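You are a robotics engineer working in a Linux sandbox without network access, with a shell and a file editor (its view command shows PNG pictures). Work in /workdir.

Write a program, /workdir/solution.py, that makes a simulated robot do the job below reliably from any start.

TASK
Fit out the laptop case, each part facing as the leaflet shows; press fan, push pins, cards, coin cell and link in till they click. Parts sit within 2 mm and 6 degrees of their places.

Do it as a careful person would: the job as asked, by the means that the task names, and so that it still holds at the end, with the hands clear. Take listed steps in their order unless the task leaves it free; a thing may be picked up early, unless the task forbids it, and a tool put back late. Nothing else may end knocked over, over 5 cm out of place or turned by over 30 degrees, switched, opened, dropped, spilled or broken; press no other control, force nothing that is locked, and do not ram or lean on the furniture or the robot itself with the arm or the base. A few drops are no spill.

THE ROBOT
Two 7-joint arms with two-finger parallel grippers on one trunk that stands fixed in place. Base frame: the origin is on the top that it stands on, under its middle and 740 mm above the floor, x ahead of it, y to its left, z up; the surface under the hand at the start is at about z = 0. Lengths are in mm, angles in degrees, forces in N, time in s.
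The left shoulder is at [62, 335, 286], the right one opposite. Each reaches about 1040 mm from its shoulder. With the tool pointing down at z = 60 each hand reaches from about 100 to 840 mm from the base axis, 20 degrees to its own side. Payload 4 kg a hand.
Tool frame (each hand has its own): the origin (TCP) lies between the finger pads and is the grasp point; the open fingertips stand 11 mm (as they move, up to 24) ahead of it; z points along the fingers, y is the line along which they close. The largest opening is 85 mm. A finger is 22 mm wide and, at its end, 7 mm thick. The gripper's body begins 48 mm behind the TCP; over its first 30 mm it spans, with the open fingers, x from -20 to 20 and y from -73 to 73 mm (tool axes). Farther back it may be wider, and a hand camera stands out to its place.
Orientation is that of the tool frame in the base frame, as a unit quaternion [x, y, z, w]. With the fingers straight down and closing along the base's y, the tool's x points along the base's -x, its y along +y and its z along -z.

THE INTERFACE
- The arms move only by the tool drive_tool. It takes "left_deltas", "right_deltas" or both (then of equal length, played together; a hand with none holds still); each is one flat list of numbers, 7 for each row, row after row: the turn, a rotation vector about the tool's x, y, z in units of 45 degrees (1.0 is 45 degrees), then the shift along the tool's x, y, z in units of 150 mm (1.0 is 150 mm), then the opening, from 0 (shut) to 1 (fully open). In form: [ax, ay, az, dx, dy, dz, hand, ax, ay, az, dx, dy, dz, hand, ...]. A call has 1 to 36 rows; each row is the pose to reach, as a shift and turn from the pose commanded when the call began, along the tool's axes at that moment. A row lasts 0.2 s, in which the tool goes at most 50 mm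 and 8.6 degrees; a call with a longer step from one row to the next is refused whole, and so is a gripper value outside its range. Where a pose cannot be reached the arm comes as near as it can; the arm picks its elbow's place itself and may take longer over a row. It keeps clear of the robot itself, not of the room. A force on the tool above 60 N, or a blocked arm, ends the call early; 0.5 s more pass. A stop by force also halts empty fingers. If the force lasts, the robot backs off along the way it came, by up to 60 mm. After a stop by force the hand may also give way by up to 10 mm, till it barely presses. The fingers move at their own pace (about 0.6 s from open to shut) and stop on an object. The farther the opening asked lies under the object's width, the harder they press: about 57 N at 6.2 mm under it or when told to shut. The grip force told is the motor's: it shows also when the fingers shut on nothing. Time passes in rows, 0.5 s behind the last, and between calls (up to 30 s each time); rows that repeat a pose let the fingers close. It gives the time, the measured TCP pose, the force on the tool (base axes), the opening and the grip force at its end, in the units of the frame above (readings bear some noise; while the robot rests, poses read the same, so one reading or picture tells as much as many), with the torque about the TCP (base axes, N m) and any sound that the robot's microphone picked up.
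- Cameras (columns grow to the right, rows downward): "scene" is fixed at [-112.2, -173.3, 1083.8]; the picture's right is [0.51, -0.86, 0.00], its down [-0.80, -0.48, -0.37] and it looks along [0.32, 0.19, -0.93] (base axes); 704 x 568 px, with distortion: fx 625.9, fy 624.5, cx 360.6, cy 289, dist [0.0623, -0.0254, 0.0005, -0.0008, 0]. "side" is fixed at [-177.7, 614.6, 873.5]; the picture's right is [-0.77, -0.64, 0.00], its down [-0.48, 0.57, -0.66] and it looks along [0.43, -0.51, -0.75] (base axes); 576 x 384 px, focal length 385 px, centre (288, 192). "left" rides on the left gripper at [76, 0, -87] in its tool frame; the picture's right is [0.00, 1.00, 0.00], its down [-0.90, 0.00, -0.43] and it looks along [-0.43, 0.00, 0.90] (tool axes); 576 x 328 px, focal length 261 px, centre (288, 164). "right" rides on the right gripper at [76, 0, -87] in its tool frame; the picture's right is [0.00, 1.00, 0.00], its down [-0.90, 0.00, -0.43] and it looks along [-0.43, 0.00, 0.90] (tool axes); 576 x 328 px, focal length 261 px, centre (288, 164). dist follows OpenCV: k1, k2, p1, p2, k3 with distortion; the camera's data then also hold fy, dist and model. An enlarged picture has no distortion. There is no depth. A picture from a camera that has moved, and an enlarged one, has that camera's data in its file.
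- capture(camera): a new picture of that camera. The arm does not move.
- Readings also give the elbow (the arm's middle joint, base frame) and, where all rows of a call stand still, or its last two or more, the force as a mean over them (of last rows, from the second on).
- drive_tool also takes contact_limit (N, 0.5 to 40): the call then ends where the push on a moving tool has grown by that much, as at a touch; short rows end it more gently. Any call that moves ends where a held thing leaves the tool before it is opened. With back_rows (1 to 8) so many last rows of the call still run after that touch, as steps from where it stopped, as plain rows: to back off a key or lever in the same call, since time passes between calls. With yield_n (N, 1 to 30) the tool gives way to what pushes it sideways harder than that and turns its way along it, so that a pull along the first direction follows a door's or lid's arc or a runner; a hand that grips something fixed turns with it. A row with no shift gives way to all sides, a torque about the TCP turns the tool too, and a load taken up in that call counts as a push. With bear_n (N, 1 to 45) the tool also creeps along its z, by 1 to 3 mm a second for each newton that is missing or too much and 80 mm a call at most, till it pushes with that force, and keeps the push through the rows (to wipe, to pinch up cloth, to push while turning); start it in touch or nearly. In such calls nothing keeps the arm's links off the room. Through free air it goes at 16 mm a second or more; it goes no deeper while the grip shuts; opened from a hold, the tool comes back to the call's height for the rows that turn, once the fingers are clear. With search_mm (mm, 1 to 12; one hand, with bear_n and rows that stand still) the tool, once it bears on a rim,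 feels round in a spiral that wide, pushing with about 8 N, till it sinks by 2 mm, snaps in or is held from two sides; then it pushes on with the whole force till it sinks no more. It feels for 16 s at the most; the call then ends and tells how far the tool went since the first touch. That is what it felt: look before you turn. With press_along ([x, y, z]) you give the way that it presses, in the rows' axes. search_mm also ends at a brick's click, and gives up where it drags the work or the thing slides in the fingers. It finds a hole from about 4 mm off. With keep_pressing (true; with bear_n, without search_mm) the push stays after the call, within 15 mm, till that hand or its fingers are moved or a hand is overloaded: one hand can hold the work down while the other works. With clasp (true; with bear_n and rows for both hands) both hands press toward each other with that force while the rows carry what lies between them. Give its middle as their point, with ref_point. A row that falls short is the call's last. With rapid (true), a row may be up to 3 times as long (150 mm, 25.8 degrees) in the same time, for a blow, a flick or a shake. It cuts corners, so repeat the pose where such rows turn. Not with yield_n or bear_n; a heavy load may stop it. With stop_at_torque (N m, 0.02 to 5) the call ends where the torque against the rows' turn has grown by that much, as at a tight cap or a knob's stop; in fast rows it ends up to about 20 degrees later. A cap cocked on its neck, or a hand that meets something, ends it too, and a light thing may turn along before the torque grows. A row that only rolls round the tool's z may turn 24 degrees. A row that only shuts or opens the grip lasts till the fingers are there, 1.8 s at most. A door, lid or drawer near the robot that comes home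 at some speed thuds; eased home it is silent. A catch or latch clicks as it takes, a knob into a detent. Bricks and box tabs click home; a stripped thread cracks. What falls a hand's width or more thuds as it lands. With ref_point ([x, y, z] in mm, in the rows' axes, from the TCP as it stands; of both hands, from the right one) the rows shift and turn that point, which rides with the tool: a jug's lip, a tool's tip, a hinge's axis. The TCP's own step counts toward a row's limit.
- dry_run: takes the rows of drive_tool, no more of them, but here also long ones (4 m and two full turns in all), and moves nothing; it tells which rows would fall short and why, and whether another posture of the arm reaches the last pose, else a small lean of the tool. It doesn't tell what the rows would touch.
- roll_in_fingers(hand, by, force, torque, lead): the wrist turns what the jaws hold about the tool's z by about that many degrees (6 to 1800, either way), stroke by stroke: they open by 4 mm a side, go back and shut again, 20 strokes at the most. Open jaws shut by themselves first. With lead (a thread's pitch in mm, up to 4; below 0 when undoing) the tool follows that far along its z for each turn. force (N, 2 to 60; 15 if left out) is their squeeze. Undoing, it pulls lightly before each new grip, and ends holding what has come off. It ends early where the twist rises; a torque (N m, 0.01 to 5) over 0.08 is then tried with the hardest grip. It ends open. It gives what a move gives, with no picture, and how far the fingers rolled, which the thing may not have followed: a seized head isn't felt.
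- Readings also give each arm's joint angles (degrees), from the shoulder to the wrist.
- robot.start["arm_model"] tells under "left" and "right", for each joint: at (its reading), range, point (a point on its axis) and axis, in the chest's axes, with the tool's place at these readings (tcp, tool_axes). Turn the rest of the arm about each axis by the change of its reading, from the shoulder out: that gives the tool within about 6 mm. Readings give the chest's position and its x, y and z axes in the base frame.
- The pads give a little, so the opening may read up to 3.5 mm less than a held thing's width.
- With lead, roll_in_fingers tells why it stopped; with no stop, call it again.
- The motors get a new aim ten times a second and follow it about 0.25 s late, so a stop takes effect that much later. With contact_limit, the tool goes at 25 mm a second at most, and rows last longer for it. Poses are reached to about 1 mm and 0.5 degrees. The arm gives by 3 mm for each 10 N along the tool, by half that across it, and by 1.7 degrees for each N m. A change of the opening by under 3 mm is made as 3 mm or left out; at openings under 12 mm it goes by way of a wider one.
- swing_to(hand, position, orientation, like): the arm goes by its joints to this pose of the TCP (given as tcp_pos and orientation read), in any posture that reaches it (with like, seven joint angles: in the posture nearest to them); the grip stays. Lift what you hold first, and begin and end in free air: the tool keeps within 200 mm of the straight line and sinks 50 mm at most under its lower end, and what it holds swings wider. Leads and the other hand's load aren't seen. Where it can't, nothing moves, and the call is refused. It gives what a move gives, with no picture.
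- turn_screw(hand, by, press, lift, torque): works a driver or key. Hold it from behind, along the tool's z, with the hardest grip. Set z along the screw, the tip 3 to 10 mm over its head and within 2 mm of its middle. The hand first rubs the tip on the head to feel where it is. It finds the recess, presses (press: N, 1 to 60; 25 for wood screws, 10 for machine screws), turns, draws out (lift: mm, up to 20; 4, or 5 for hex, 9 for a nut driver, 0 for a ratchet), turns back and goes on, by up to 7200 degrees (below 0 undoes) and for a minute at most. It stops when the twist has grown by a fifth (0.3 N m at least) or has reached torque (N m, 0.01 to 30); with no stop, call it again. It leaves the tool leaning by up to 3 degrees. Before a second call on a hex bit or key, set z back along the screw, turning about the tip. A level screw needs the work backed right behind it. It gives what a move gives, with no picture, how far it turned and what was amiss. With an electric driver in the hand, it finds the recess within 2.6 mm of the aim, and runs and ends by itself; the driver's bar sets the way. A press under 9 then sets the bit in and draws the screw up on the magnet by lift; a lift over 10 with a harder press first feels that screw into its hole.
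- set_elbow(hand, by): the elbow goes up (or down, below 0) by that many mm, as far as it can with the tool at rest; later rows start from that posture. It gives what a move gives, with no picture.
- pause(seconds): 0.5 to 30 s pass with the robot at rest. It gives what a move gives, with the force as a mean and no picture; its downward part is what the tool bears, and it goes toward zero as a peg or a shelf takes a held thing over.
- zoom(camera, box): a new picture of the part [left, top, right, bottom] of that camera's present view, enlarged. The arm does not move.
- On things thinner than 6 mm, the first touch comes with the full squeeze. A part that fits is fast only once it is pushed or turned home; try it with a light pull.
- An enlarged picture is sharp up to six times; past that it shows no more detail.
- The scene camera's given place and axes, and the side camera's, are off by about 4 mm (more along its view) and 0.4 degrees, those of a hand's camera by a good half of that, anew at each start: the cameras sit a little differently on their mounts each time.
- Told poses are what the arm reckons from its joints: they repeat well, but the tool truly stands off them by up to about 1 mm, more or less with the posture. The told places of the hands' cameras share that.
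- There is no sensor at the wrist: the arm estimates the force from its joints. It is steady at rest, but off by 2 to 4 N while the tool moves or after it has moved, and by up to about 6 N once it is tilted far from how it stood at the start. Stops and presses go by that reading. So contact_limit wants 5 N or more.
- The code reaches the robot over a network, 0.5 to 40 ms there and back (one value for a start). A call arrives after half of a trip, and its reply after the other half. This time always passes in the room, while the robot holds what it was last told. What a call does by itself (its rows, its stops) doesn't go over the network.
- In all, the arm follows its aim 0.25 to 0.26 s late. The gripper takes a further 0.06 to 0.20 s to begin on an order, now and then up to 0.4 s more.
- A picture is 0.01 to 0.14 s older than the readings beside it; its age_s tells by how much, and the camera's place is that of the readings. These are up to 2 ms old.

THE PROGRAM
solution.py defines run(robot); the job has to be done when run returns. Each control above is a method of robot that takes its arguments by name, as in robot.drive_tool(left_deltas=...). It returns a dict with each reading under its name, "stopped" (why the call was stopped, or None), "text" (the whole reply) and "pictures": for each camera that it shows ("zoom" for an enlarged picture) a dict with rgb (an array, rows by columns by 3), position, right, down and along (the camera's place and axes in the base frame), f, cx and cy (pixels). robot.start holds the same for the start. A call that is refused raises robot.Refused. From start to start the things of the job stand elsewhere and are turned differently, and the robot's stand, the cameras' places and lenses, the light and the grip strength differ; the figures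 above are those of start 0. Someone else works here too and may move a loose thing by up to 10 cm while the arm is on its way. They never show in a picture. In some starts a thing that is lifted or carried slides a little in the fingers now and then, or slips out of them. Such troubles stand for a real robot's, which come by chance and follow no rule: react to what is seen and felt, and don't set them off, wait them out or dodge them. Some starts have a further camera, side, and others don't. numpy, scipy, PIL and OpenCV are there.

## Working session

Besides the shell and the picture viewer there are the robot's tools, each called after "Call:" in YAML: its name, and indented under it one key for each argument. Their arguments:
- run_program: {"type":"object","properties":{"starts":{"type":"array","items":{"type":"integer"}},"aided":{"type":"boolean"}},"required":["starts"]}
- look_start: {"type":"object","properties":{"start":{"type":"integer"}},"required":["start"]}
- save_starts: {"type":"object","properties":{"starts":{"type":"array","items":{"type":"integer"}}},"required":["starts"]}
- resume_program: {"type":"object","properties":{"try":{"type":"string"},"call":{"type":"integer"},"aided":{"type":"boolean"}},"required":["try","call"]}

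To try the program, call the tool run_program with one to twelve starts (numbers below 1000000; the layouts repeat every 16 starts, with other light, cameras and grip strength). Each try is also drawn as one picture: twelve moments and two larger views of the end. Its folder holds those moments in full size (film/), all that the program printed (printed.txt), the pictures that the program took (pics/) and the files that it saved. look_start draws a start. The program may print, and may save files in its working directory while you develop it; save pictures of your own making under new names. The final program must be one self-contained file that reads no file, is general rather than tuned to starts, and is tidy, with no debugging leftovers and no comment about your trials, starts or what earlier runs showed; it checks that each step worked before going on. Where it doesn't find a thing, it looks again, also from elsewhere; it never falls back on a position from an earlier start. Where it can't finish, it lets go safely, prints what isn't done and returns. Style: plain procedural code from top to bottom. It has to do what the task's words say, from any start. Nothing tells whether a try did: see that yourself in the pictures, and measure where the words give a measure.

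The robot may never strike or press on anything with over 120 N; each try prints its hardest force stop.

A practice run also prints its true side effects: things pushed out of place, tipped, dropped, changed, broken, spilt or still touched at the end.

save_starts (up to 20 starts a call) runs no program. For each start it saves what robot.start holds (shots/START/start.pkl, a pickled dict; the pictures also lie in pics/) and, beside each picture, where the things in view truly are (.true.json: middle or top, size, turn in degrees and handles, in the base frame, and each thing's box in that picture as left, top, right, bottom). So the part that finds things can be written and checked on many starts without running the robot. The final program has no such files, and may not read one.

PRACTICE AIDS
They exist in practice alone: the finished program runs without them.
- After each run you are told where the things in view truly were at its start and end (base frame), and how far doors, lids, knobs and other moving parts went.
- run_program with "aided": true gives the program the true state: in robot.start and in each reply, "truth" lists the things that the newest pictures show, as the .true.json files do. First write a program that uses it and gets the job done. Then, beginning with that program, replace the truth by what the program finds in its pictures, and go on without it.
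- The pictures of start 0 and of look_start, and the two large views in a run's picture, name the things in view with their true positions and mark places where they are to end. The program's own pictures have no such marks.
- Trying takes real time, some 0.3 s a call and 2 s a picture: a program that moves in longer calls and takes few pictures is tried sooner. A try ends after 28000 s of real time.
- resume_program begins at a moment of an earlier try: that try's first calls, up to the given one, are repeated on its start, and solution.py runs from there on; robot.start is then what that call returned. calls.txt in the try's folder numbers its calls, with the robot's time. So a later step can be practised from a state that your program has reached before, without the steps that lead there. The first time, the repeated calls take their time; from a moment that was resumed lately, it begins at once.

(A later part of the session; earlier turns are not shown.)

```bash
cd /workdir; cat src/c_arm.py src/d_see.py
```

```text
# ---------------------------------------------------------------- the arms

CAMERA = frame(np.array([[0, -0.9029, -0.4299], [1, 0, 0], [0, -0.4299, 0.9029]]), (76.0, 0.0, -87.0))
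HAND_BALLS = np.array([(0, -50, -58, 24), (0, 0, -62, 22), (0, 50, -58, 24), (0, -25, -100, 34), (0, 25, -100, 34), (-20, 0, -110, 35),
                       (0, 0, -130, 42), (0, 0, -180, 46), (84, 0, -98, 34), (58, -25, -168, 30), (58, 25, -168, 30)], float)
STAND_BALLS = np.array([(0, 0, 10, 52), (0, 0, 50, 45), (45, 0, 85, 36), (0, 0, 90, 38), (-50, 0, 85, 40), (-95, 0, 85, 40)]
                       + [(-0.28 * z + 22, 0, z, 30) for z in range(130, 900, 45)]
                       + [(55, y, z, 58) for y in (-330, 330) for z in range(10, 320, 50)], float)
CLUTTER = 31.0
NOTHING = np.zeros((0, 3))


def act(name, **arguments):
    try:
        S['now'] = {**S['now'], **getattr(S['robot'], name)(**arguments)}
    except S['robot'].Refused as refusal:
        raise Refusal(f'{name} was refused: {refusal}')
    S['clicked'] |= any(line.startswith('heard') and ('snap' in line or 'click' in line) for line in S['now']['text'].split('\n'))
    return S['now']


def tool(hand):
    """The tool's pose, brought in line with the place that the hand's camera told last."""
    return frame(Rotation.from_quat(S['now'][hand + '_orientation']).as_matrix(), S['now'][hand + '_tcp_pos'] + S['bias'][hand])


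def force(hand):
    return np.array(S['now'][hand + '_contact_force'], float)


def joints(hand):
    return np.array(S['now'][hand + '_joint angles'], float)


def opening(hand):
    return S['now'][hand + '_opening']


def shoulder(hand):
    return np.array([60.0, 330.0 * SIDE[hand], 286.0])


def forward(hand, q):
    """The tool's pose, and each joint's place and axis, at these joint angles."""
    arm = S['arm'][hand]
    R, p, points, axes = np.eye(3), S['chest'], [], []
    for at, point, axis, angle in zip(arm['at'], arm['point'], arm['axis'], q):
        points.append(R @ point + p)
        axes.append(R @ axis)
        R = R @ turn(axis, angle - at)
        p = points[-1] - R @ point
    return frame(R @ arm['tool_axes'].T, R @ arm['tcp'] + p), np.array(points), np.array(axes)


def posture(hand, T):
    """Joint angles for a pose with the elbow up, or None where it is out of reach or near a joint's end."""
    wrist = apply(T, (0, 0, -310)) - shoulder(hand)
    if not 248 < norm(wrist) < 715:
        return None
    bend = np.degrees(np.arccos((norm(wrist) ** 2 - 421 ** 2 - 314 ** 2) / (2 * 421 * 314)))
    rise = 90 - climb(unit(wrist)[2]) - climb(314 * np.sin(np.radians(bend)) / norm(wrist))
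    q = np.array([-SIDE[hand] * heading(wrist), rise, 0, bend, 0, 0, 0])
    at, _, axes = forward(hand, q)
    basis = np.c_[np.cross(axes[5], axes[4]), axes[5], axes[4]]
    q[4:] = Rotation.from_matrix(basis.T @ T[:3, :3] @ at[:3, :3].T @ basis).as_euler('ZYZ', degrees=True)
    if abs(q[4]) > 90:
        q[4:] = q[4] + 180, -q[5], q[6] + 180
    for _ in range(8):
        at, points, axes = forward(hand, q)
        miss = np.r_[(T[:3, 3] - at[:3, 3]) / 300, cv2.Rodrigues(T[:3, :3] @ at[:3, :3].T)[0].ravel()]
        if np.abs(miss).max() < 5e-3:
            q, limits = (q + 180) % 360 - 180, S['arm'][hand]['range']
            return q if min((q - limits[:, 0]).min(), (limits[:, 1] - q).min()) > 1.5 and abs(q[6]) < 168 else None
        J = np.c_[np.cross(axes, at[:3, 3] - points) / 300, axes].T * (1, 1, 0.1, 1, 1, 1, 1)
        q = q + np.degrees(J.T @ np.linalg.solve(J @ J.T + 1e-3 * np.eye(6), miss)) * (1, 1, 0.1, 1, 1, 1, 1)
    return None


def hand_balls(T, width=30.0, load=NOTHING):
    """Balls (x, y, z, radius) that hold the hand's body, then the fingers, then the corners of what they hold."""
    fingers = [(x, y * (width / 2 + 3), z, 5) for x in (-7, 7) for y in (-1, 1) for z in (tip_z(width) - 5, -10)]
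    local = np.r_[HAND_BALLS, fingers, level(load, 0)]
    return np.c_[apply(T, local[:, :3]), local[:, 3]]


def arm_balls(hand, q, width=30.0, load=NOTHING):
    """Balls that hold the arm from above the shoulder, and then those of the hand."""
    T, points, _ = forward(hand, q)
    links = np.r_[np.linspace(points[1], points[3], 7)[4:], np.linspace(points[3], points[5], 6)[1:],
                  np.linspace(points[5], points[6], 4)[1:3]]
    return np.r_[level(links, 50), hand_balls(T, width, load)]


def bottom(balls):
    return (balls[:, 2] - balls[:, 3]).min()


def room_for(hand, balls):
    """The least room between these balls and the walls, the leaflet, the robot's stand and the parked arm."""
    P, r = balls[:, :3], balls[:, 3]
    other_base = [(55, -330 * SIDE[hand], z, 70 + 20 * (z > 200)) for z in range(10, 320, 50)]
    fixed = np.r_[STAND_BALLS + (0, 0, 0, 6), other_base, S['parked'][OTHER[hand]] + (0, 0, 0, 25)]
    room = [(norm(P[:, None] - fixed[:, :3], axis=2) - fixed[:, 3]).min(1),
            S['bench'][1, 0] - P[:, 0], P[:, 1] - S['bench'][0, 1] + 30, S['bench'][1, 1] + 30 - P[:, 1]]
    if S['leaflet'] is not None:
        x, y, z = apply(inv(S['leaflet']), P).T
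        room.append(np.max([np.abs(x) - 212, -y, 0.51 * z - 0.86 * y, z - 258], axis=0) - 4)
    return (np.min(room, axis=0) - r).min()


def reachable(hand, poses, width=30.0, load=NOTHING, room=0.0):
    """Whether the arm has room at all these poses and takes them in one and the same way."""
    postures = []
    for T in poses:
        q = posture(hand, T)
        if q is None or any(hand == other and norm(gap(T, U)[:3]) < 70 and norm(gap(T, U)[3:]) < 35 for other, U in S['barred']):
            return False
        balls = arm_balls(hand, q, width, load)
        if room_for(hand, balls) < room or bottom(balls[:len(balls) - len(load) - 8]) < 14:
            return False
        postures.append(q)
    return np.ptp(postures, axis=0).max() < 75


def drive(hand, poses, grip=None, **options):
    """Plays poses as rows of one call; grip is the opening to ask for, in mm. Tells why it was stopped, if it was."""
    S['grip'][hand] = S['grip'][hand] if grip is None else float(np.clip(grip / 85, 0, 1))
    steps = [gap(aim(hand), pose).round(4) for pose in poses]
    rows = [float(v) for d in steps for v in (*(d[3:] / 45), *(d[:3] / 150), S['grip'][hand])]
    act('drive_tool', **{hand + '_deltas': rows}, **options)
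    note_aim(hand, poses[-1])
    return S['now']['stopped']


def aim(hand):
    """The pose that the hand was last told to take; rows count from it."""
    return shift(*S['bias'][hand]) @ S['aim'][hand]


def note_aim(hand, T):
    given_up = S['now']['stopped'] or 'now the measured' in S['now']['text']
    S['aim'][hand] = shift(*-S['bias'][hand]) @ (tool(hand) if given_up else T)


def trim_aim(hand):
    """A hand in free air stands near its aim, so the reading corrects what the aim is thought to be."""
    d = gap(aim(hand), tool(hand))
    S['aim'][hand] = S['aim'][hand] @ nudge(d * (1 if norm(d[:3]) > 1.2 else 0.4))


def move(hand, T, grip=None, step=30.0, **options):
    """Goes straight to a pose."""
    A = aim(hand)
    d = gap(A, T)
    n = int(np.clip(max(norm(d[:3]) / step, norm(d[3:]) / 6) + 1, 1, 35))
    return drive(hand, [A @ nudge(d * min(k / n, 1)) for k in range(1, n + 2)], grip, **options)


def set_fingers(hand, width):
    """Opens or shuts the fingers; a stop by force halts them, so they are then told once more."""
    if drive(hand, [aim(hand)] * 4, width):
        drive(hand, [aim(hand)] * 4, width)


def holding(hand):
    return S['now'][hand + '_gripper_force'] > 4 and opening(hand) > 3


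def sweep(one, other):
    """The largest turn of a joint between two postures; the last joint counts less."""
    return (np.abs(other - one) * (1, 1, 1, 1, 1, 1, 0.4)).max(-1)


def swing(hand, T, q):
    """Goes by the joints, in stretches short enough to be taken as they are."""
    stretches = np.linspace(joints(hand), q, int(sweep(joints(hand), q) / 50) + 2)
    for before, like in zip(stretches, stretches[1:]):
        if sweep(joints(hand), before) > 8:
            raise Refusal('the arm took another posture')
        pose = T if sweep(like, q) < 0.01 else forward(hand, like)[0]
        act('swing_to', hand=hand, position=(pose[:3, 3] - S['bias'][hand]).tolist(), like=like.tolist(),
            orientation=Rotation.from_matrix(pose[:3, :3]).as_quat().tolist())
        note_aim(hand, pose)
        if S['now']['stopped']:
            raise Failed('stopped on the way')


def glide(hand, q):
    """Follows the way of a swing row by row, for where the robot finds no way of its own. Tells whether the arm kept up."""
    poses = [forward(hand, like)[0] for like in np.linspace(joints(hand), q, int(sweep(joints(hand), q)) + 2)[1:]]
    for k in range(0, len(poses), 24):
        rows = poses[k:k + 24]
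        if drive(hand, rows):
            raise Failed('stopped on the way')
        if norm(gap(tool(hand), rows[-1])) > 8:
            return False
    return True


def lifted(hand, T, load):
    """A pose raised until the hand and its load pass over all that lies on the bench."""
    return raised(T, max(CLUTTER + 4 - bottom(hand_balls(T, opening(hand), load)), 0))


def folded(hand, angle):
    """A pose high above the arm's base, from which the arm can turn any way."""
    return shift(*shoulder(hand)) @ rz(angle) @ shift(190, 0, 170) @ pointing(0)


def stations(hand, end, load):
    """Poses through which a way to a pose may lead: at places between, turned in ways between, low and high."""
    start, middle = tool(hand), shoulder(hand) * (1, 1, 0)
    A, B = start[:3, 3], end[:3, 3]
    turns = [forward(hand, q)[0] for q in np.linspace(joints(hand), posture(hand, end), 4)]
    turns += [pointing(heading(T[:, 1]) + 90) for T in (start, end)]
    places = [*np.linspace(A, B, 4), middle + (230, -130 * SIDE[hand], 0), middle + (200, -270 * SIDE[hand], 0)]
    places += [middle + 250 * unit((P - middle) * (1, 1, 0)) for P in (A, B)]
    drawn_in = [folded(hand, heading(P - middle)) for P in (A, B)] + [raised(T, up) for T in (start, end) for up in (45, 150)]
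    return drawn_in + [raised(lifted(hand, frame(T[:3, :3], place * (1, 1, 0)), load), up)
                       for T, place, up in product(turns, places, (0, 15, 90, 260))]


def toll(hand, one, other, load, pinched=0.0):
    """What a swing costs: its time, and more where there is little room or a load is carried high.
    pinched is the lack of room that is put up with, since the arm has it already."""
    postures = np.linspace(one, other, int(sweep(one, other) / 3) + 3)[1:]
    room, highs = 25, []
    for q in np.r_[postures[len(postures) // 2:], postures[:len(postures) // 2]]:
        balls = arm_balls(hand, q, opening(hand), load)
        room = min(room, room_for(hand, balls))
        if room < -pinched or bottom(balls) < CLUTTER:
            return np.inf
        highs.append(bottom(balls[-len(load):]) - CLUTTER if len(load) else 0)
    return (1.5 + sweep(one, other) / 25) * (1 + np.mean(highs) / 20) + (25 - room) / 5


def route(hand, end, load, refused):
    """A cheap clear way to a pose as a list of (pose, joint angles), or None.
    Swings are tried only as they come up; the longer that takes, the more the tried ones are preferred."""
    stops = [(None, joints(hand)), (end, posture(hand, end))]
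    if stops[1][1] is None:
        return None
    if not refused and toll(hand, stops[0][1], stops[1][1], load) < 4.5 + sweep(stops[0][1], stops[1][1]) / 20:
        return stops[1:]
    for T in stations(hand, end, load):
        q = posture(hand, T)
        if q is not None and min(sweep(q, other) for _, other in stops) > 1.5 and toll(hand, q, q, load) < np.inf:
            stops.append((T, q))
    Q = np.array([q for _, q in stops])
    high = np.array([bottom(arm_balls(hand, q, 30, load)[-len(load):]) - CLUTTER if len(load) else 0 for q in Q]).clip(0)
    costs = (1.5 + sweep(Q[:, None], Q) / 25) * (1 + (high[:, None] + high) / 40)
    for one, other in refused:
        costs[np.ix_(sweep(Q, one) < 12, sweep(Q, other) < 12)] = np.inf
    known = np.zeros(costs.shape, bool)
    pinched = max(1 - room_for(hand, arm_balls(hand, Q[0], opening(hand), load)), 0)
    while known.sum() < 2500:
        doubt = np.where(known, 1, 1 + (known.sum() / 500) ** 2)
        before, way = dijkstra(costs * doubt, indices=0, return_predecessors=True)[1], [1]
        while way[0] > 0:
            way.insert(0, before[way[0]])
        if way[0] < 0:
            return None
        if known[way[:-1], way[1:]].all():
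            return [stops[k] for k in way[1:]]
        for i, j in zip(way, way[1:]):
            if not known[i, j]:
                costs[i, j], known[i, j] = toll(hand, Q[i], Q[j], load, pinched * (i == 0)), True
    return None


def cross(hand, end, load):
    """Takes the arm over the bench to a pose. Tells whether there was a way."""
    refused = []
    while len(refused) < 4:
        way = route(hand, end, load, refused)
        if way is None:
            break
        try:
            for pose, q in way:
                swing(hand, pose, q)
                if sweep(joints(hand), q) > 8 and pose is not way[-1][0]:
                    raise Refusal('the arm took another posture')
            return True
        except Refusal:
            refused.append((joints(hand), q))
    way = route(hand, end, load, []) if refused else None
    return way is not None and all(glide(hand, q) for _, q in way)


def travel(hand, T, load=NOTHING):
    """Goes to a pose: up, across and down, with the other arm parked. A pose that it cannot come to is barred."""
    if not S['idle'][OTHER[hand]]:
        park(OTHER[hand])
    S['idle'][hand] = False
    start = lifted(hand, aim(hand), load)
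    if start[2, 3] > aim(hand)[2, 3] + 1 and move(hand, start, step=12):
        raise Failed('stopped on the way up')
    there = cross(hand, lifted(hand, T, load), load)
    if there and norm(gap(aim(hand), T)) > 1 and move(hand, T, step=12):
        raise Failed('stopped on the way down')
    if not there or norm(gap(tool(hand), T)) > 6:
        S['barred'].append((hand, T))
        raise Failed('there is no clear way')


def parking(hand):
    """The folded pose that is turned as far outward as the walls allow."""
    for angle in (90, 70, 50, 30, 10, -10):
        T = folded(hand, SIDE[hand] * angle)
        P = arm_balls(hand, posture(hand, T))
        if (SIDE[hand] * (P[:, 1] - S['bench'][int(hand == 'left'), 1]) + P[:, 3]).max() < 0:
            break
    return T


def park(hand):
    other, S['idle'][OTHER[hand]] = S['idle'][OTHER[hand]], True
    try:
        travel(hand, parking(hand))
    finally:
        S['idle'][OTHER[hand]] = other
    S['idle'][hand] = True


def set_bench(corners):
    """Notes the bench's least and greatest x and y, and where the arms then park."""
    S['bench'] = np.array(corners, float)
    S['parked'] = {hand: arm_balls(hand, posture(hand, parking(hand))) for hand in SIDE}
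    S['idle'] = {hand: norm(gap(tool(hand), parking(hand))) < 10 for hand in SIDE}


def wake(robot):
    arms = {hand: {key: np.array(value, float) for key, value in robot.start['arm_model'][hand].items()} for hand in SIDE}
    for arm in arms.values():
        arm['axis'] = unit(arm['axis'])
    S.clear()
    S.update(robot=robot, now=robot.start, arm=arms, chest=np.array(robot.start['chest position'], float), leaflet=None,
             case=None, grip=dict.fromkeys(SIDE, 1.0), fix=dict.fromkeys(SIDE, np.eye(4)), bias=dict.fromkeys(SIDE, np.zeros(3)),
             white={}, views=[], things=[], doubted=[], barred=[], missed=[], placed={}, load=None, clicked=False,
             latched=set(), random=np.random.default_rng(0))
    S['aim'] = {hand: tool(hand) for hand in SIDE}
    set_bench([(-100, -430), (650, 430)])


# ---------------------------------------------------------------- pictures and fitting

def project(view, P):
    c = (P - view['T'][:3, 3]) @ view['T'][:3, :3]
    return c[..., :2] / np.maximum(c[..., 2:], 1) * view['f'] + view['c']


def inside(view, uv, margin=3):
    return ((uv > margin) & (uv < np.array(view['rgb'].shape[1::-1]) - 1 - margin)).all(-1)


def sample(image, uv):
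    uv = np.float32(uv)
    return cv2.remap(image, uv[..., 0], uv[..., 1], cv2.INTER_LINEAR, borderMode=cv2.BORDER_REPLICATE)


def in_case():
    """The case and what has been put in: (shape, pose in the case's frame)."""
    return [(SHAPES['case'], np.eye(4))] + [(SHAPES[STEPS[k][0]], T) for k, T in S['placed'].items()]


def scenery():
    """What is known to stand about and may hide things: (shape, pose)."""
    leaflet = [] if S['leaflet'] is None else [(SHAPES['leaflet'], S['leaflet'])]
    return leaflet + ([] if S['case'] is None else [(shape, S['case'] @ T) for shape, T in in_case()])


def make_view(hand, picture):
    camera = frame(Rotation.from_matrix(np.c_[picture['right'], picture['down'], picture['along']]).as_matrix(), picture['position'])
    at, rgb = camera @ inv(CAMERA), cv2.GaussianBlur(np.float32(picture['rgb']), (0, 0), 0.8)
    S['bias'][hand] = at[:3, 3] - S['now'][hand + '_tcp_pos']
    trim_aim(hand)
    return dict(T=camera @ S['fix'][hand], f=picture['f'], c=np.array([picture['cx'], picture['cy']]) - 0.5, hand=hand, tool=at,
                rgb=rgb, changed=np.ones(rgb.shape[:2], np.float32), grain=max(0.75 * np.median(np.abs(rgb[::3, 2:] - rgb[::3, :-2])), 0.3),
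                blockers=[(model(finger_solids(opening(hand))), at)] + scenery())


def zoom(hand, middle, half_width):
    half = np.clip(half_width, 48, 288) * np.array([1, 164 / 288])
    middle = np.clip(middle, half, (576, 328) - half)
    box_ = [float(v) for v in (*(middle - half), *(middle + half))]
    return make_view(hand, act('zoom', camera=hand, box=box_)['pictures']['zoom'])


def look(hand, points, margin=8.0):
    """The most enlarged picture that holds these points, with a margin in mm."""
    camera = dict(T=tool(hand) @ CAMERA @ S['fix'][hand], f=261.4, c=np.array([288, 164]))
    uv = np.clip(project(camera, points), 0, (576, 328))
    half = np.ptp(uv, axis=0) / 2 + margin * camera['f'] / norm(points.mean(0) - camera['T'][:3, 3])
    return zoom(hand, (uv.min(0) + uv.max(0)) / 2, max(half[0], half[1] * 288 / 164))


def edge_points(shape, eye, spacing):
    """Points on those edges of a shape that show toward the eye, and the edges' directions, in the shape's frame."""
    e = shape['edges']
    to_eye = eye - e[:, :3]
    one, other = (e[:, 6:9] * to_eye).sum(1) > 0, (e[:, 9:12] * to_eye).sum(1) > 0
    shown = np.flatnonzero((one != other) | (one & other & (e[:, 12] > 0)))
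    along = e[shown, 3:6] - e[shown, :3]
    length = norm(np.cross(along, unit(to_eye[shown])), axis=1) + 1e-9
    ends = np.cumsum(length)
    at = np.arange(spacing / 2, ends[-1], spacing)
    k = np.searchsorted(ends, at)
    return e[shown[k], 3:6] - along[k] * ((ends[k] - at) / length[k])[:, None], unit(along[k])


def seen_points(shape, T, view, most=900):
    eye = view['T'][:3, 3]
    spacing = 4 * max(norm(apply(T, shape['points'].mean(0)) - eye), 100) / view['f']
    points, along = edge_points(shape, apply(inv(T), eye), spacing)
    keep = np.flatnonzero(inside(view, project(view, apply(T, points)), 6))
    keep = keep[np.linspace(0, len(keep) - 1, min(len(keep), most)).astype(int)]
    for other, pose in [(shape, T)] + [b for b in view['blockers'] if b[0] is not shape]:
        keep = keep[~hidden(other, pose, apply(T, points[keep]), eye)] if len(keep) else keep
    return points[keep], along[keep]


def find_edges(view, P, along, reach):
    """Looks across each projected edge for the likeliest step in colour: normals, offsets in pixels and weights."""
    uv = project(view, P)
    tangent = unit(project(view, P + 0.1 * along) - uv)
    normal = tangent[:, ::-1] * (1, -1)
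    t = np.arange(-np.ceil(2.5 * reach) - 2, np.ceil(2.5 * reach) + 2.1, 0.5)
    across = uv[:, None] + t[:, None] * normal[:, None]
    profile = sum(sample(view['rgb'], across + side * tangent[:, None]) for side in (-2, 0, 2)) / 3
    step = norm(profile[:, 4:] - profile[:, :-4], axis=2) / 3.46
    mid, t = step[:, 1:-1], t[3:-3]
    strength = mid ** 2 / (mid ** 2 + (3 * view['grain'] + 0.5) ** 2) * (mid / (mid + 10)) ** 0.3
    strength *= (mid >= step[:, :-2]) & (mid > step[:, 2:])
    k, rows = (strength * np.exp(-0.5 * (t / reach) ** 2)).argmax(1), np.arange(len(P))
    a, b, c = step[rows, k], step[rows, k + 1], step[rows, k + 2]
    offset = t[k] + 0.25 * np.clip((c - a) / np.maximum(2 * b - a - c, 1e-6), -1, 1)
    return normal, offset, strength[rows, k] * inside(view, uv)


def pixel_rates(view, P, normal):
    """How far each point's picture moves along its normal for a shift of the point by 1 mm along x, y and z."""
    R = view['T'][:3, :3]
    c = (P - view['T'][:3, 3]) @ R
    return (np.c_[normal, -(normal * c[:, :2]).sum(1) / c[:, 2]] * view['f'] / c[:, 2:]) @ R.T


def fit(shape, T, views, spread, reach=1.5, prior=None):
    """Refines a shape's pose until its edges lie on the pictures' edges.

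    spread: how far it may stray from the prior (3 shifts, 3 turns); reach: the first search width in mm.
    Gives the pose and the share of its edges that each picture bears out."""
    prior = T if prior is None else prior
    stiffness = 1 / np.asarray(spread, float) ** 2
    for n, width in enumerate(np.r_[reach, reach, np.geomspace(reach, 0.15, 6), 0.15]):
        if n % 3 == 0:
            samples = [seen_points(shape, T, view) for view in views]
        H, g, shares = np.diag(stiffness), stiffness * gap(T, prior), []
        for view, (points, along) in zip(views, samples):
            if len(points) < 12:
                shares.append(0.0)
                continue
            P = apply(T, points)
            scale = view['f'] / norm(P.mean(0) - view['T'][:3, 3])
            pixels = max(width * scale, 1.0)
            normal, offset, weight = find_edges(view, P, along @ T[:3, :3].T, pixels)
            shares.append(float(np.mean(np.minimum(weight / 0.5, 1) * (np.abs(offset) < max(1.0, 0.3 * scale)))))
            rate = pixel_rates(view, P, normal) @ T[:3, :3]
            J = np.c_[rate, np.radians(np.cross(points, rate))]
            weight = weight / (1 + (offset / pixels) ** 2) ** 2
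            weight = weight * min(1.0, 20 / (weight.sum() + 1e-9)) / max(0.7, 0.2 * scale) ** 2
            H, g = H + J.T @ (J * weight[:, None]), g + J.T @ (weight * offset)
        T = T @ nudge(np.linalg.solve(H, g))
    return T, np.array(shares)
```

```bash
cd /workdir; cat src/e_find.py
```

```text
# ---------------------------------------------------------------- finding things

# The ranges of brightness, of red against green and of blue against green that each colour takes.
TINTS = dict(black=((0, -0.1, -0.1), (0.6, 0.1, 0.1)), dark=((0, -0.15, -0.1), (0.9, 0.15, 0.12)),
             white=((0.5, -0.08, -0.12), (2, 0.08, 0.06)), metal=((0.2, -0.08, -0.08), (2, 0.1, 0.08)),
             green=((0, -1, -1), (1.1, -0.06, -0.06)), blue=((0, -1, 0.04), (1.1, 0, 1)), red=((0, 0.1, -0.1), (1.1, 1, 0.1)),
             orange=((0, 0.1, -1), (1.1, 1, -0.06)), yellow=((0.3, -0.2, -1), (1.3, 0.3, -0.05)))
ALIKE_AFTER = dict(speaker=180, touchpad=180, link=180, coin=90)
ON_SIDE = dict(speaker=[ry(90)], hinge=[rx(90), rx(-90)], link=[rx(90)])
TRAY, PAD = 6.0, 13.0
PIXELS = np.dstack(np.meshgrid(np.arange(576.0), np.arange(328.0)))


def rays(view, uv):
    return np.concatenate([(uv - view['c']) / view['f'], np.ones_like(uv[..., :1])], -1) @ view['T'][:3, :3].T


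def ground(view, uv, z):
    """Where the pixels' rays meet the level z."""
    eye, along = view['T'][:3, 3], rays(view, np.asarray(uv, float))
    return eye + along * (z - eye[2]) / np.minimum(along[..., 2:], -0.05)


def tint(view, rgb):
    r, g, b = np.moveaxis(rgb / S['white'][view['hand']], -1, 0)
    bright = (r + g + b) / 3
    return np.stack([bright, (r - g) / (bright + 0.2), (b - g) / (bright + 0.2)], -1)


def floor_level(view, uv):
    """How high the ground is at these pixels, going by its colour: the green mat, a pale tray or something else."""
    bright, red, blue = np.moveaxis(tint(view, sample(view['rgb'], uv)), -1, 0)
    mat = (red < -0.09) & (blue > red) & (blue < 0.03) & (bright < 0.65)
    return np.where(inside(view, uv), np.where(mat, 0, np.where(red < 0.09, TRAY, PAD)), np.inf)


def changes(old, new):
    """The surroundings of all that differs between two pictures from the same place, as a mask."""
    before, square = sample(old['rgb'], project(old, ground(new, PIXELS, 12))), np.ones((3, 3))
    before *= np.median((new['rgb'] + 1) / (before + 1))
    excess = np.maximum(cv2.erode(before, square) - new['rgb'], new['rgb'] - cv2.dilate(before, square))
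    differs = ((excess - 0.06 * before).max(2) > 4 + 4 * new['grain']) & inside(new, PIXELS)
    return cv2.dilate(np.float32(cv2.blur(np.float32(differs), (5, 5)) > 0.2), np.ones((9, 9)))


def shows(view, rgb, colour):
    """How well these pixels pass for a colour, from 0 to 1."""
    seen = tint(view, rgb)
    return np.exp(-(((seen - np.clip(seen, *TINTS[colour])) / (0.12, 0.04, 0.04)) ** 2).sum(-1))


def colour_match(shape, T, view):
    """How well the picture's colours agree with those of a shape at this pose, from 0 to 1."""
    outline, eye = project(view, apply(T, shape['points'])), view['T'][:3, 3]
    uv = np.mgrid[0:1:24j, 0:1:24j].reshape(2, -1).T * np.ptp(outline, axis=0) + outline.min(0)
    beyond = eye + rays(view, uv) * 1.3 * norm(T[:3, 3] - eye)
    enter, leave = crossings(shape, apply(inv(T), beyond), apply(inv(T), eye))
    names = np.array([s['colour'] for s in shape['solids']])[np.where(enter < leave, leave, 0).argmax(1)]
    hit = (enter < leave).any(1) & inside(view, uv) & np.isin(names, list(TINTS))
    seen = sample(view['rgb'], uv[None])[0]
    return sum(shows(view, seen[hit & (names == name)], name).sum() for name in set(names[hit])) / max(hit.sum(), 1)


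def edge_field(image, grain, weight=1.0):
    """The directions of an image's edges as doubled angles; strong edges all count the same."""
    gx, gy = (cv2.Sobel(image, cv2.CV_32F, *axis) / 8 for axis in ((1, 0), (0, 1)))
    field = np.stack([(gx * gx - gy * gy).mean(2), (2 * gx * gy).mean(2)], -1)
    return cv2.GaussianBlur(np.float32(field * (weight / (norm(field, axis=2) + (grain + 1.5) ** 2))[..., None]), (0, 0), 0.7)


def agreement(field, points, along):
    """For each cell of an edge field, how well it bears out edges at these points from there, with these directions."""
    cells, angle = np.round(points).astype(int), 2 * np.arctan2(along[:, 1], along[:, 0])
    half = np.abs(cells).max()
    pattern = np.zeros((2 * half + 1, 2 * half + 1, 2), np.float32)
    np.add.at(pattern, (cells[:, 1] + half, cells[:, 0] + half), -np.c_[np.cos(angle), np.sin(angle)] / len(cells))
    return cv2.matchTemplate(cv2.copyMakeBorder(field, half, half, half, half, cv2.BORDER_CONSTANT), pattern, cv2.TM_CCORR)


def outline_of(name, T, eye, spacing):
    """The points on a part's edges that an eye sees with nothing in the way, and the edges' directions."""
    points, along = edge_points(SHAPES[name], apply(inv(T), eye), spacing)
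    shown = ~hidden(SHAPES[name], T, apply(T, points), eye)
    return apply(T, points[shown]), along[shown] @ T[:3, :3].T


def plan_view(view, z, pitch, area):
    """The picture's edge field on the level z as seen from above, and the x and y of its first cell."""
    corners = ground(view, [(0, 0), (576, 0), (0, 328), (576, 328)], z)[:, :2]
    low, high = np.maximum(corners.min(0), area[0]), np.minimum(corners.max(0), area[1])
    if (high - low).min() < 8 * pitch:
        return None, low
    x, y = np.meshgrid(np.arange(low[0], high[0], pitch), np.arange(low[1], high[1], pitch))
    uv = project(view, np.stack([x, y, np.full_like(x, z)], -1))
    blur = max(0.4 * pitch * view['f'] / (view['T'][2, 3] - z), 0.3)
    top = sample(cv2.GaussianBlur(view['rgb'], (0, 0), blur), uv)
    return edge_field(top, view['grain'], inside(view, uv) * sample(view['changed'], uv)), low


def stances(name, fallen=False):
    """The ways in which a thing rests on the level z = 0, each with the angle after which it looks the same.
    One that has fallen may lie on its back or its side."""
    if name == 'pin':
        return [(shift(-2, 0, 5.5), 360), (shift(0, 0, 8) @ ry(90), 1)]
    others = [(raised(R, -lowest(name, R)), 360) for R in [rx(180)] + ON_SIDE.get(name, []) if fallen]
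    return [(raised(np.eye(4), 3 * (name == 'sink')), ALIKE_AFTER.get(name, 360))] + others


def matches(name, view, area, z, pitch, most, fallen=False, yaws=None):
    """The best places for a shape's outline in a picture: (score, pose), were its top at the level z."""
    field, low = plan_view(view, z, pitch, area)
    found = []
    for stance, period in stances(name, fallen) if field is not None else []:
        points, along = outline_of(name, stance, np.array([0, 0, 3000.0]), pitch * 0.7)
        radius = norm(points[:, :2], axis=1).max() / pitch
        best, best_yaw = np.zeros(field.shape[:2]), np.zeros(field.shape[:2])
        for yaw in np.arange(0, period, min(150 / radius, 20)) if yaws is None else yaws:
            score = agreement(field, apply(rz(yaw), points)[:, :2] / pitch, apply(rz(yaw), along))
            best, best_yaw = np.maximum(best, score), np.where(score > best, yaw, best_yaw)
        rows, columns = np.nonzero((best == cv2.dilate(best, np.ones((9, 9)))) & (best > 0.15))
        for k in np.argsort(-best[rows, columns])[:most]:
            r, c = rows[k], columns[k]
            place = shift(*(low + np.array([c, r]) * pitch), z - np.median(points[:, 2]))
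            found.append((best[r, c], place @ rz(best_yaw[r, c]) @ stance))
    return sorted(found, key=lambda match: -match[0])


def all_turns(name):
    """The ways in which a fallen part may be turned, in coarse steps."""
    if name == 'pin':
        return [rz(yaw) @ ry(slant) for slant in (0, -30, 30) for yaw in range(0, 360, 20)] + [ry(90), ry(-90)]
    period = ALIKE_AFTER.get(name, 360)
    slants = [rx(slant) @ rz(way) for slant in (20, 45, 68, 90, 112, 135, 160) for way in range(0, period, 45 if abs(slant - 90) > 40 else 90)]
    return [rz(yaw) @ slant for slant in [np.eye(4), rx(180)] + slants for yaw in range(0, 360, 12)]


def pose_matches(name, point, views):
    """The best poses for a part whose middle is near a point: every turn is tried at every place around, in all pictures."""
    cell, fields, found = max(size_of(name) / 45, 0.5), [], []
    places = np.mgrid[-16:17, -16:17, 2:32].reshape(3, -1).T * (max(cell, 1), max(cell, 1), 1) + point * (1, 1, 0)
    for view in views:
        pitch = cell * view['f'] / norm(point - view['T'][:3, 3])
        small = cv2.resize(cv2.GaussianBlur(view['rgb'], (0, 0), 0.3 * pitch), None, fx=1 / pitch, fy=1 / pitch)
        pale = cv2.GaussianBlur(np.float32(shows(view, small, 'metal')), (0, 0), 4) if name == 'pin' else np.float32(1)
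        fields.append((pitch, edge_field(small, view['grain']), pale, np.float32(project(view, places)[None] + 0.5) / pitch - 0.5))
    for R in all_turns(name):
        R, score = R @ shift(*-middle_of(name)), 0
        for view, (pitch, field, pale, uv) in zip(views, fields):
            points, along = outline_of(name, shift(*point) @ R, view['T'][:3, 3], 0.8 * cell)
            at = project(view, points)
            score += sample(pale * agreement(field, (at - project(view, point)) / pitch, project(view, points + 0.1 * along) - at), uv)[0]
        found.append((score.max(), shift(*places[score.argmax()]) @ R))
    return [T for _, T in sorted(found, key=lambda match: -match[0])[:12 if name == 'pin' else 40]]


def middle_of(name):
    points = SHAPES[name]['points']
    return np.array([4.0, 0, 0]) if name == 'pin' else (points.min(0) + points.max(0)) / 2


def tumbled(name, T):
    return name != 'pin' and lean(T) > 50


def lowest(name, T):
    return apply(T, SHAPES[name]['points'])[:, 2].min()


def slid(T, view, z):
    """A pose moved along the camera's ray until its origin has risen by z."""
    along = T[:3, 3] - view['T'][:3, 3]
    return shift(*(along * z / along[2])) @ T


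def looseness(name, mm, tilt):
    """The spread for a fit: a pin may not roll, since nothing shows it."""
    return (*mm, 0.01, tilt, 10) if name == 'pin' else (*mm, tilt, tilt, 6)


def likeness(name, T, views, shares):
    """How well edges and colours bear out a pose, from 0 to 1. A plain back is easily mistaken, so it counts less."""
    borne_out = np.mean([share * colour_match(SHAPES[name], T, view) for view, share in zip(views, shares)])
    return float(borne_out * (0.78 if tumbled(name, T) else 1))


def size_of(name):
    return np.ptp(SHAPES[name]['points'], axis=0).max()


def overlap(name, T, other, U):
    """How much of the smaller of two parts the other one covers, seen from above."""
    outlines = [cv2.convexHull(np.float32(apply(pose, SHAPES[part]['points'])[:, :2])) for part, pose in ((name, T), (other, U))]
    return cv2.intersectConvexConvex(*outlines)[0] / min(map(cv2.contourArea, outlines))


def ringed(T, view):
    """For what share of the ways out from a pin's head the picture gets darker, as it does all round a true pin."""
    spokes = level(circle(0, 0, 1), 0)[:, None] * np.arange(0, 9, 0.5)[:, None]
    bright = sample(view['rgb'], project(view, apply(T, (4, 0, 0)) + spokes)).mean(2) + 1
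    return np.clip((1 - bright[:, 9:].min(1) / bright[:, :6].mean()) / 0.08, 0, 1).mean()


def sightings(name, views, wanted, fallen):
    """Where a part may lie in these pictures, best first: (score, pose, picture). One that has fallen may lean."""
    rough, most = [], 90 if name == 'pin' and not fallen else 14
    for view in views:
        pitch = max(min(size_of(name) / 32, 3), 0.9 * view['T'][2, 3] / view['f'], 0.6)
        rough += [(score, T, view) for score, T in matches(name, view, S['bench'], 14, pitch, most, fallen) if wanted(T) and not any(
            hidden(shape, pose, raised(T, 3)[None, :3, 3], view['T'][:3, 3])[0]
            for shape, pose in ((SHAPES['leaflet'], S['leaflet']), (SHAPES['stand'], np.eye(4)), view['blockers'][0]))]
    rough = [(score * (0.15 + colour_match(SHAPES[name], T, view)), T, view) for score, T, view in rough]
    found, spread = [], looseness(name, (4, 4, 4), 10 if fallen or name == 'sink' else 1.5)
    slants = [np.eye(4)] + [rx(28), rx(-28), ry(28), ry(-28)] * (fallen and name != 'pin')
    for _, T, view in sorted(rough, key=lambda match: -match[0])[:most]:
        fits = [fit(SHAPES[name], slid(T @ slant, view, z - lowest(name, T @ slant)), [view], spread, 2) for z in (0, PAD) for slant in slants]
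        T, shares = max(fits, key=lambda result: result[1][0])
        whole = inside(view, project(view, apply(T, edge_points(SHAPES[name], apply(inv(T), view['T'][:3, 3]), 1)[0]))).mean()
        found.append((likeness(name, T, [view], shares) * min(whole + 0.15, 1) * (ringed(T, view) ** 2 if name == 'pin' else 1), T, view))
    found.sort(key=lambda match: -match[0])
    return [one for k, one in enumerate(found) if all(overlap(name, one[1], name, other[1]) < 0.1 for other in found[:k])]


def to_hole(point, view):
    """The way from a point on the heat sink to the dark round hole near it; none if the fingers or the held pin hide it."""
    ways = level(np.mgrid[-10:10.1:0.25, -10:10.1:0.25].reshape(2, -1).T, 0)
    radius = norm(ways, axis=1).reshape(81, 81)
    covered = [hidden(shape, T, point + ways, view['T'][:3, 3]) for shape, T in (view['blockers'][0], view['blockers'][-1])]
    shown = cv2.erode(np.float32(~np.any(covered, axis=0)).reshape(81, 81), np.ones((3, 3)))
    bright, means = np.log(sample(view['rgb'], project(view, point + ways).reshape(81, 81, 2)).mean(2) + 8), []
    for patch in (radius < 2.3, (radius > 2.8) & (radius < 3.8)):
        seen, total = (cv2.filter2D(image, -1, np.float32(patch / patch.sum())) for image in (shown, bright * shown))
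        means.append(np.where(seen > 0.4, total / (seen + 1e-6), np.nan))
    contrast = np.nan_to_num(means[1] - means[0]) * (radius < 6)
    return ways[contrast.argmax()] * (contrast.max() > 0.9)


def find_case(views):
    rough = [(*match, view) for view in views for match in matches('case', view, S['bench'], 12, 2.5, 2, yaws=np.arange(-104, -75, 2))]
    fits = [fit(SHAPES['case'], slid(T, view, -T[2, 3]), [view], (6, 6, 0.05, 0.01, 0.01, 2), 3) for _, T, view in rough]
    return max(((shares[0], T) for T, shares in fits), key=lambda result: result[0], default=(0, None))


def find_leaflet(views):
    """Seeks the pose behind the case at which the leaflet's outline has paper inside it and none outside."""
    def outline(grow):
        along = np.linspace(0.05, 0.95, 12)
        return apply(rx(59.3), [(424 * t - 212, -grow, 0) for t in along] + [(u * (212 + grow), 298 * t, 0) for t in along for u in (-1, 1)])

    def contrast(poses, view):
        pale = []
        for grow in (-5, 5):
            uv = project(view, outline(grow) @ poses[:, :3, :3].transpose(0, 2, 1) + poses[:, None, :3, 3])
            pale.append(np.where(inside(view, uv), np.minimum(sample(view['rgb'], uv).min(-1) / S['white'][view['hand']].min(), 0.6), np.nan))
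        return np.nansum(pale[0] - pale[1], axis=1)

    poses = np.array([S['case'] @ shift(x, y, 0) @ rz(yaw)
                      for x in range(-150, 151, 6) for y in range(125, 290, 5) for yaw in range(-18, 19, 3)])
    score = sum(contrast(poses, view) for view in views)
    return score.max(), poses[score.argmax()]
```

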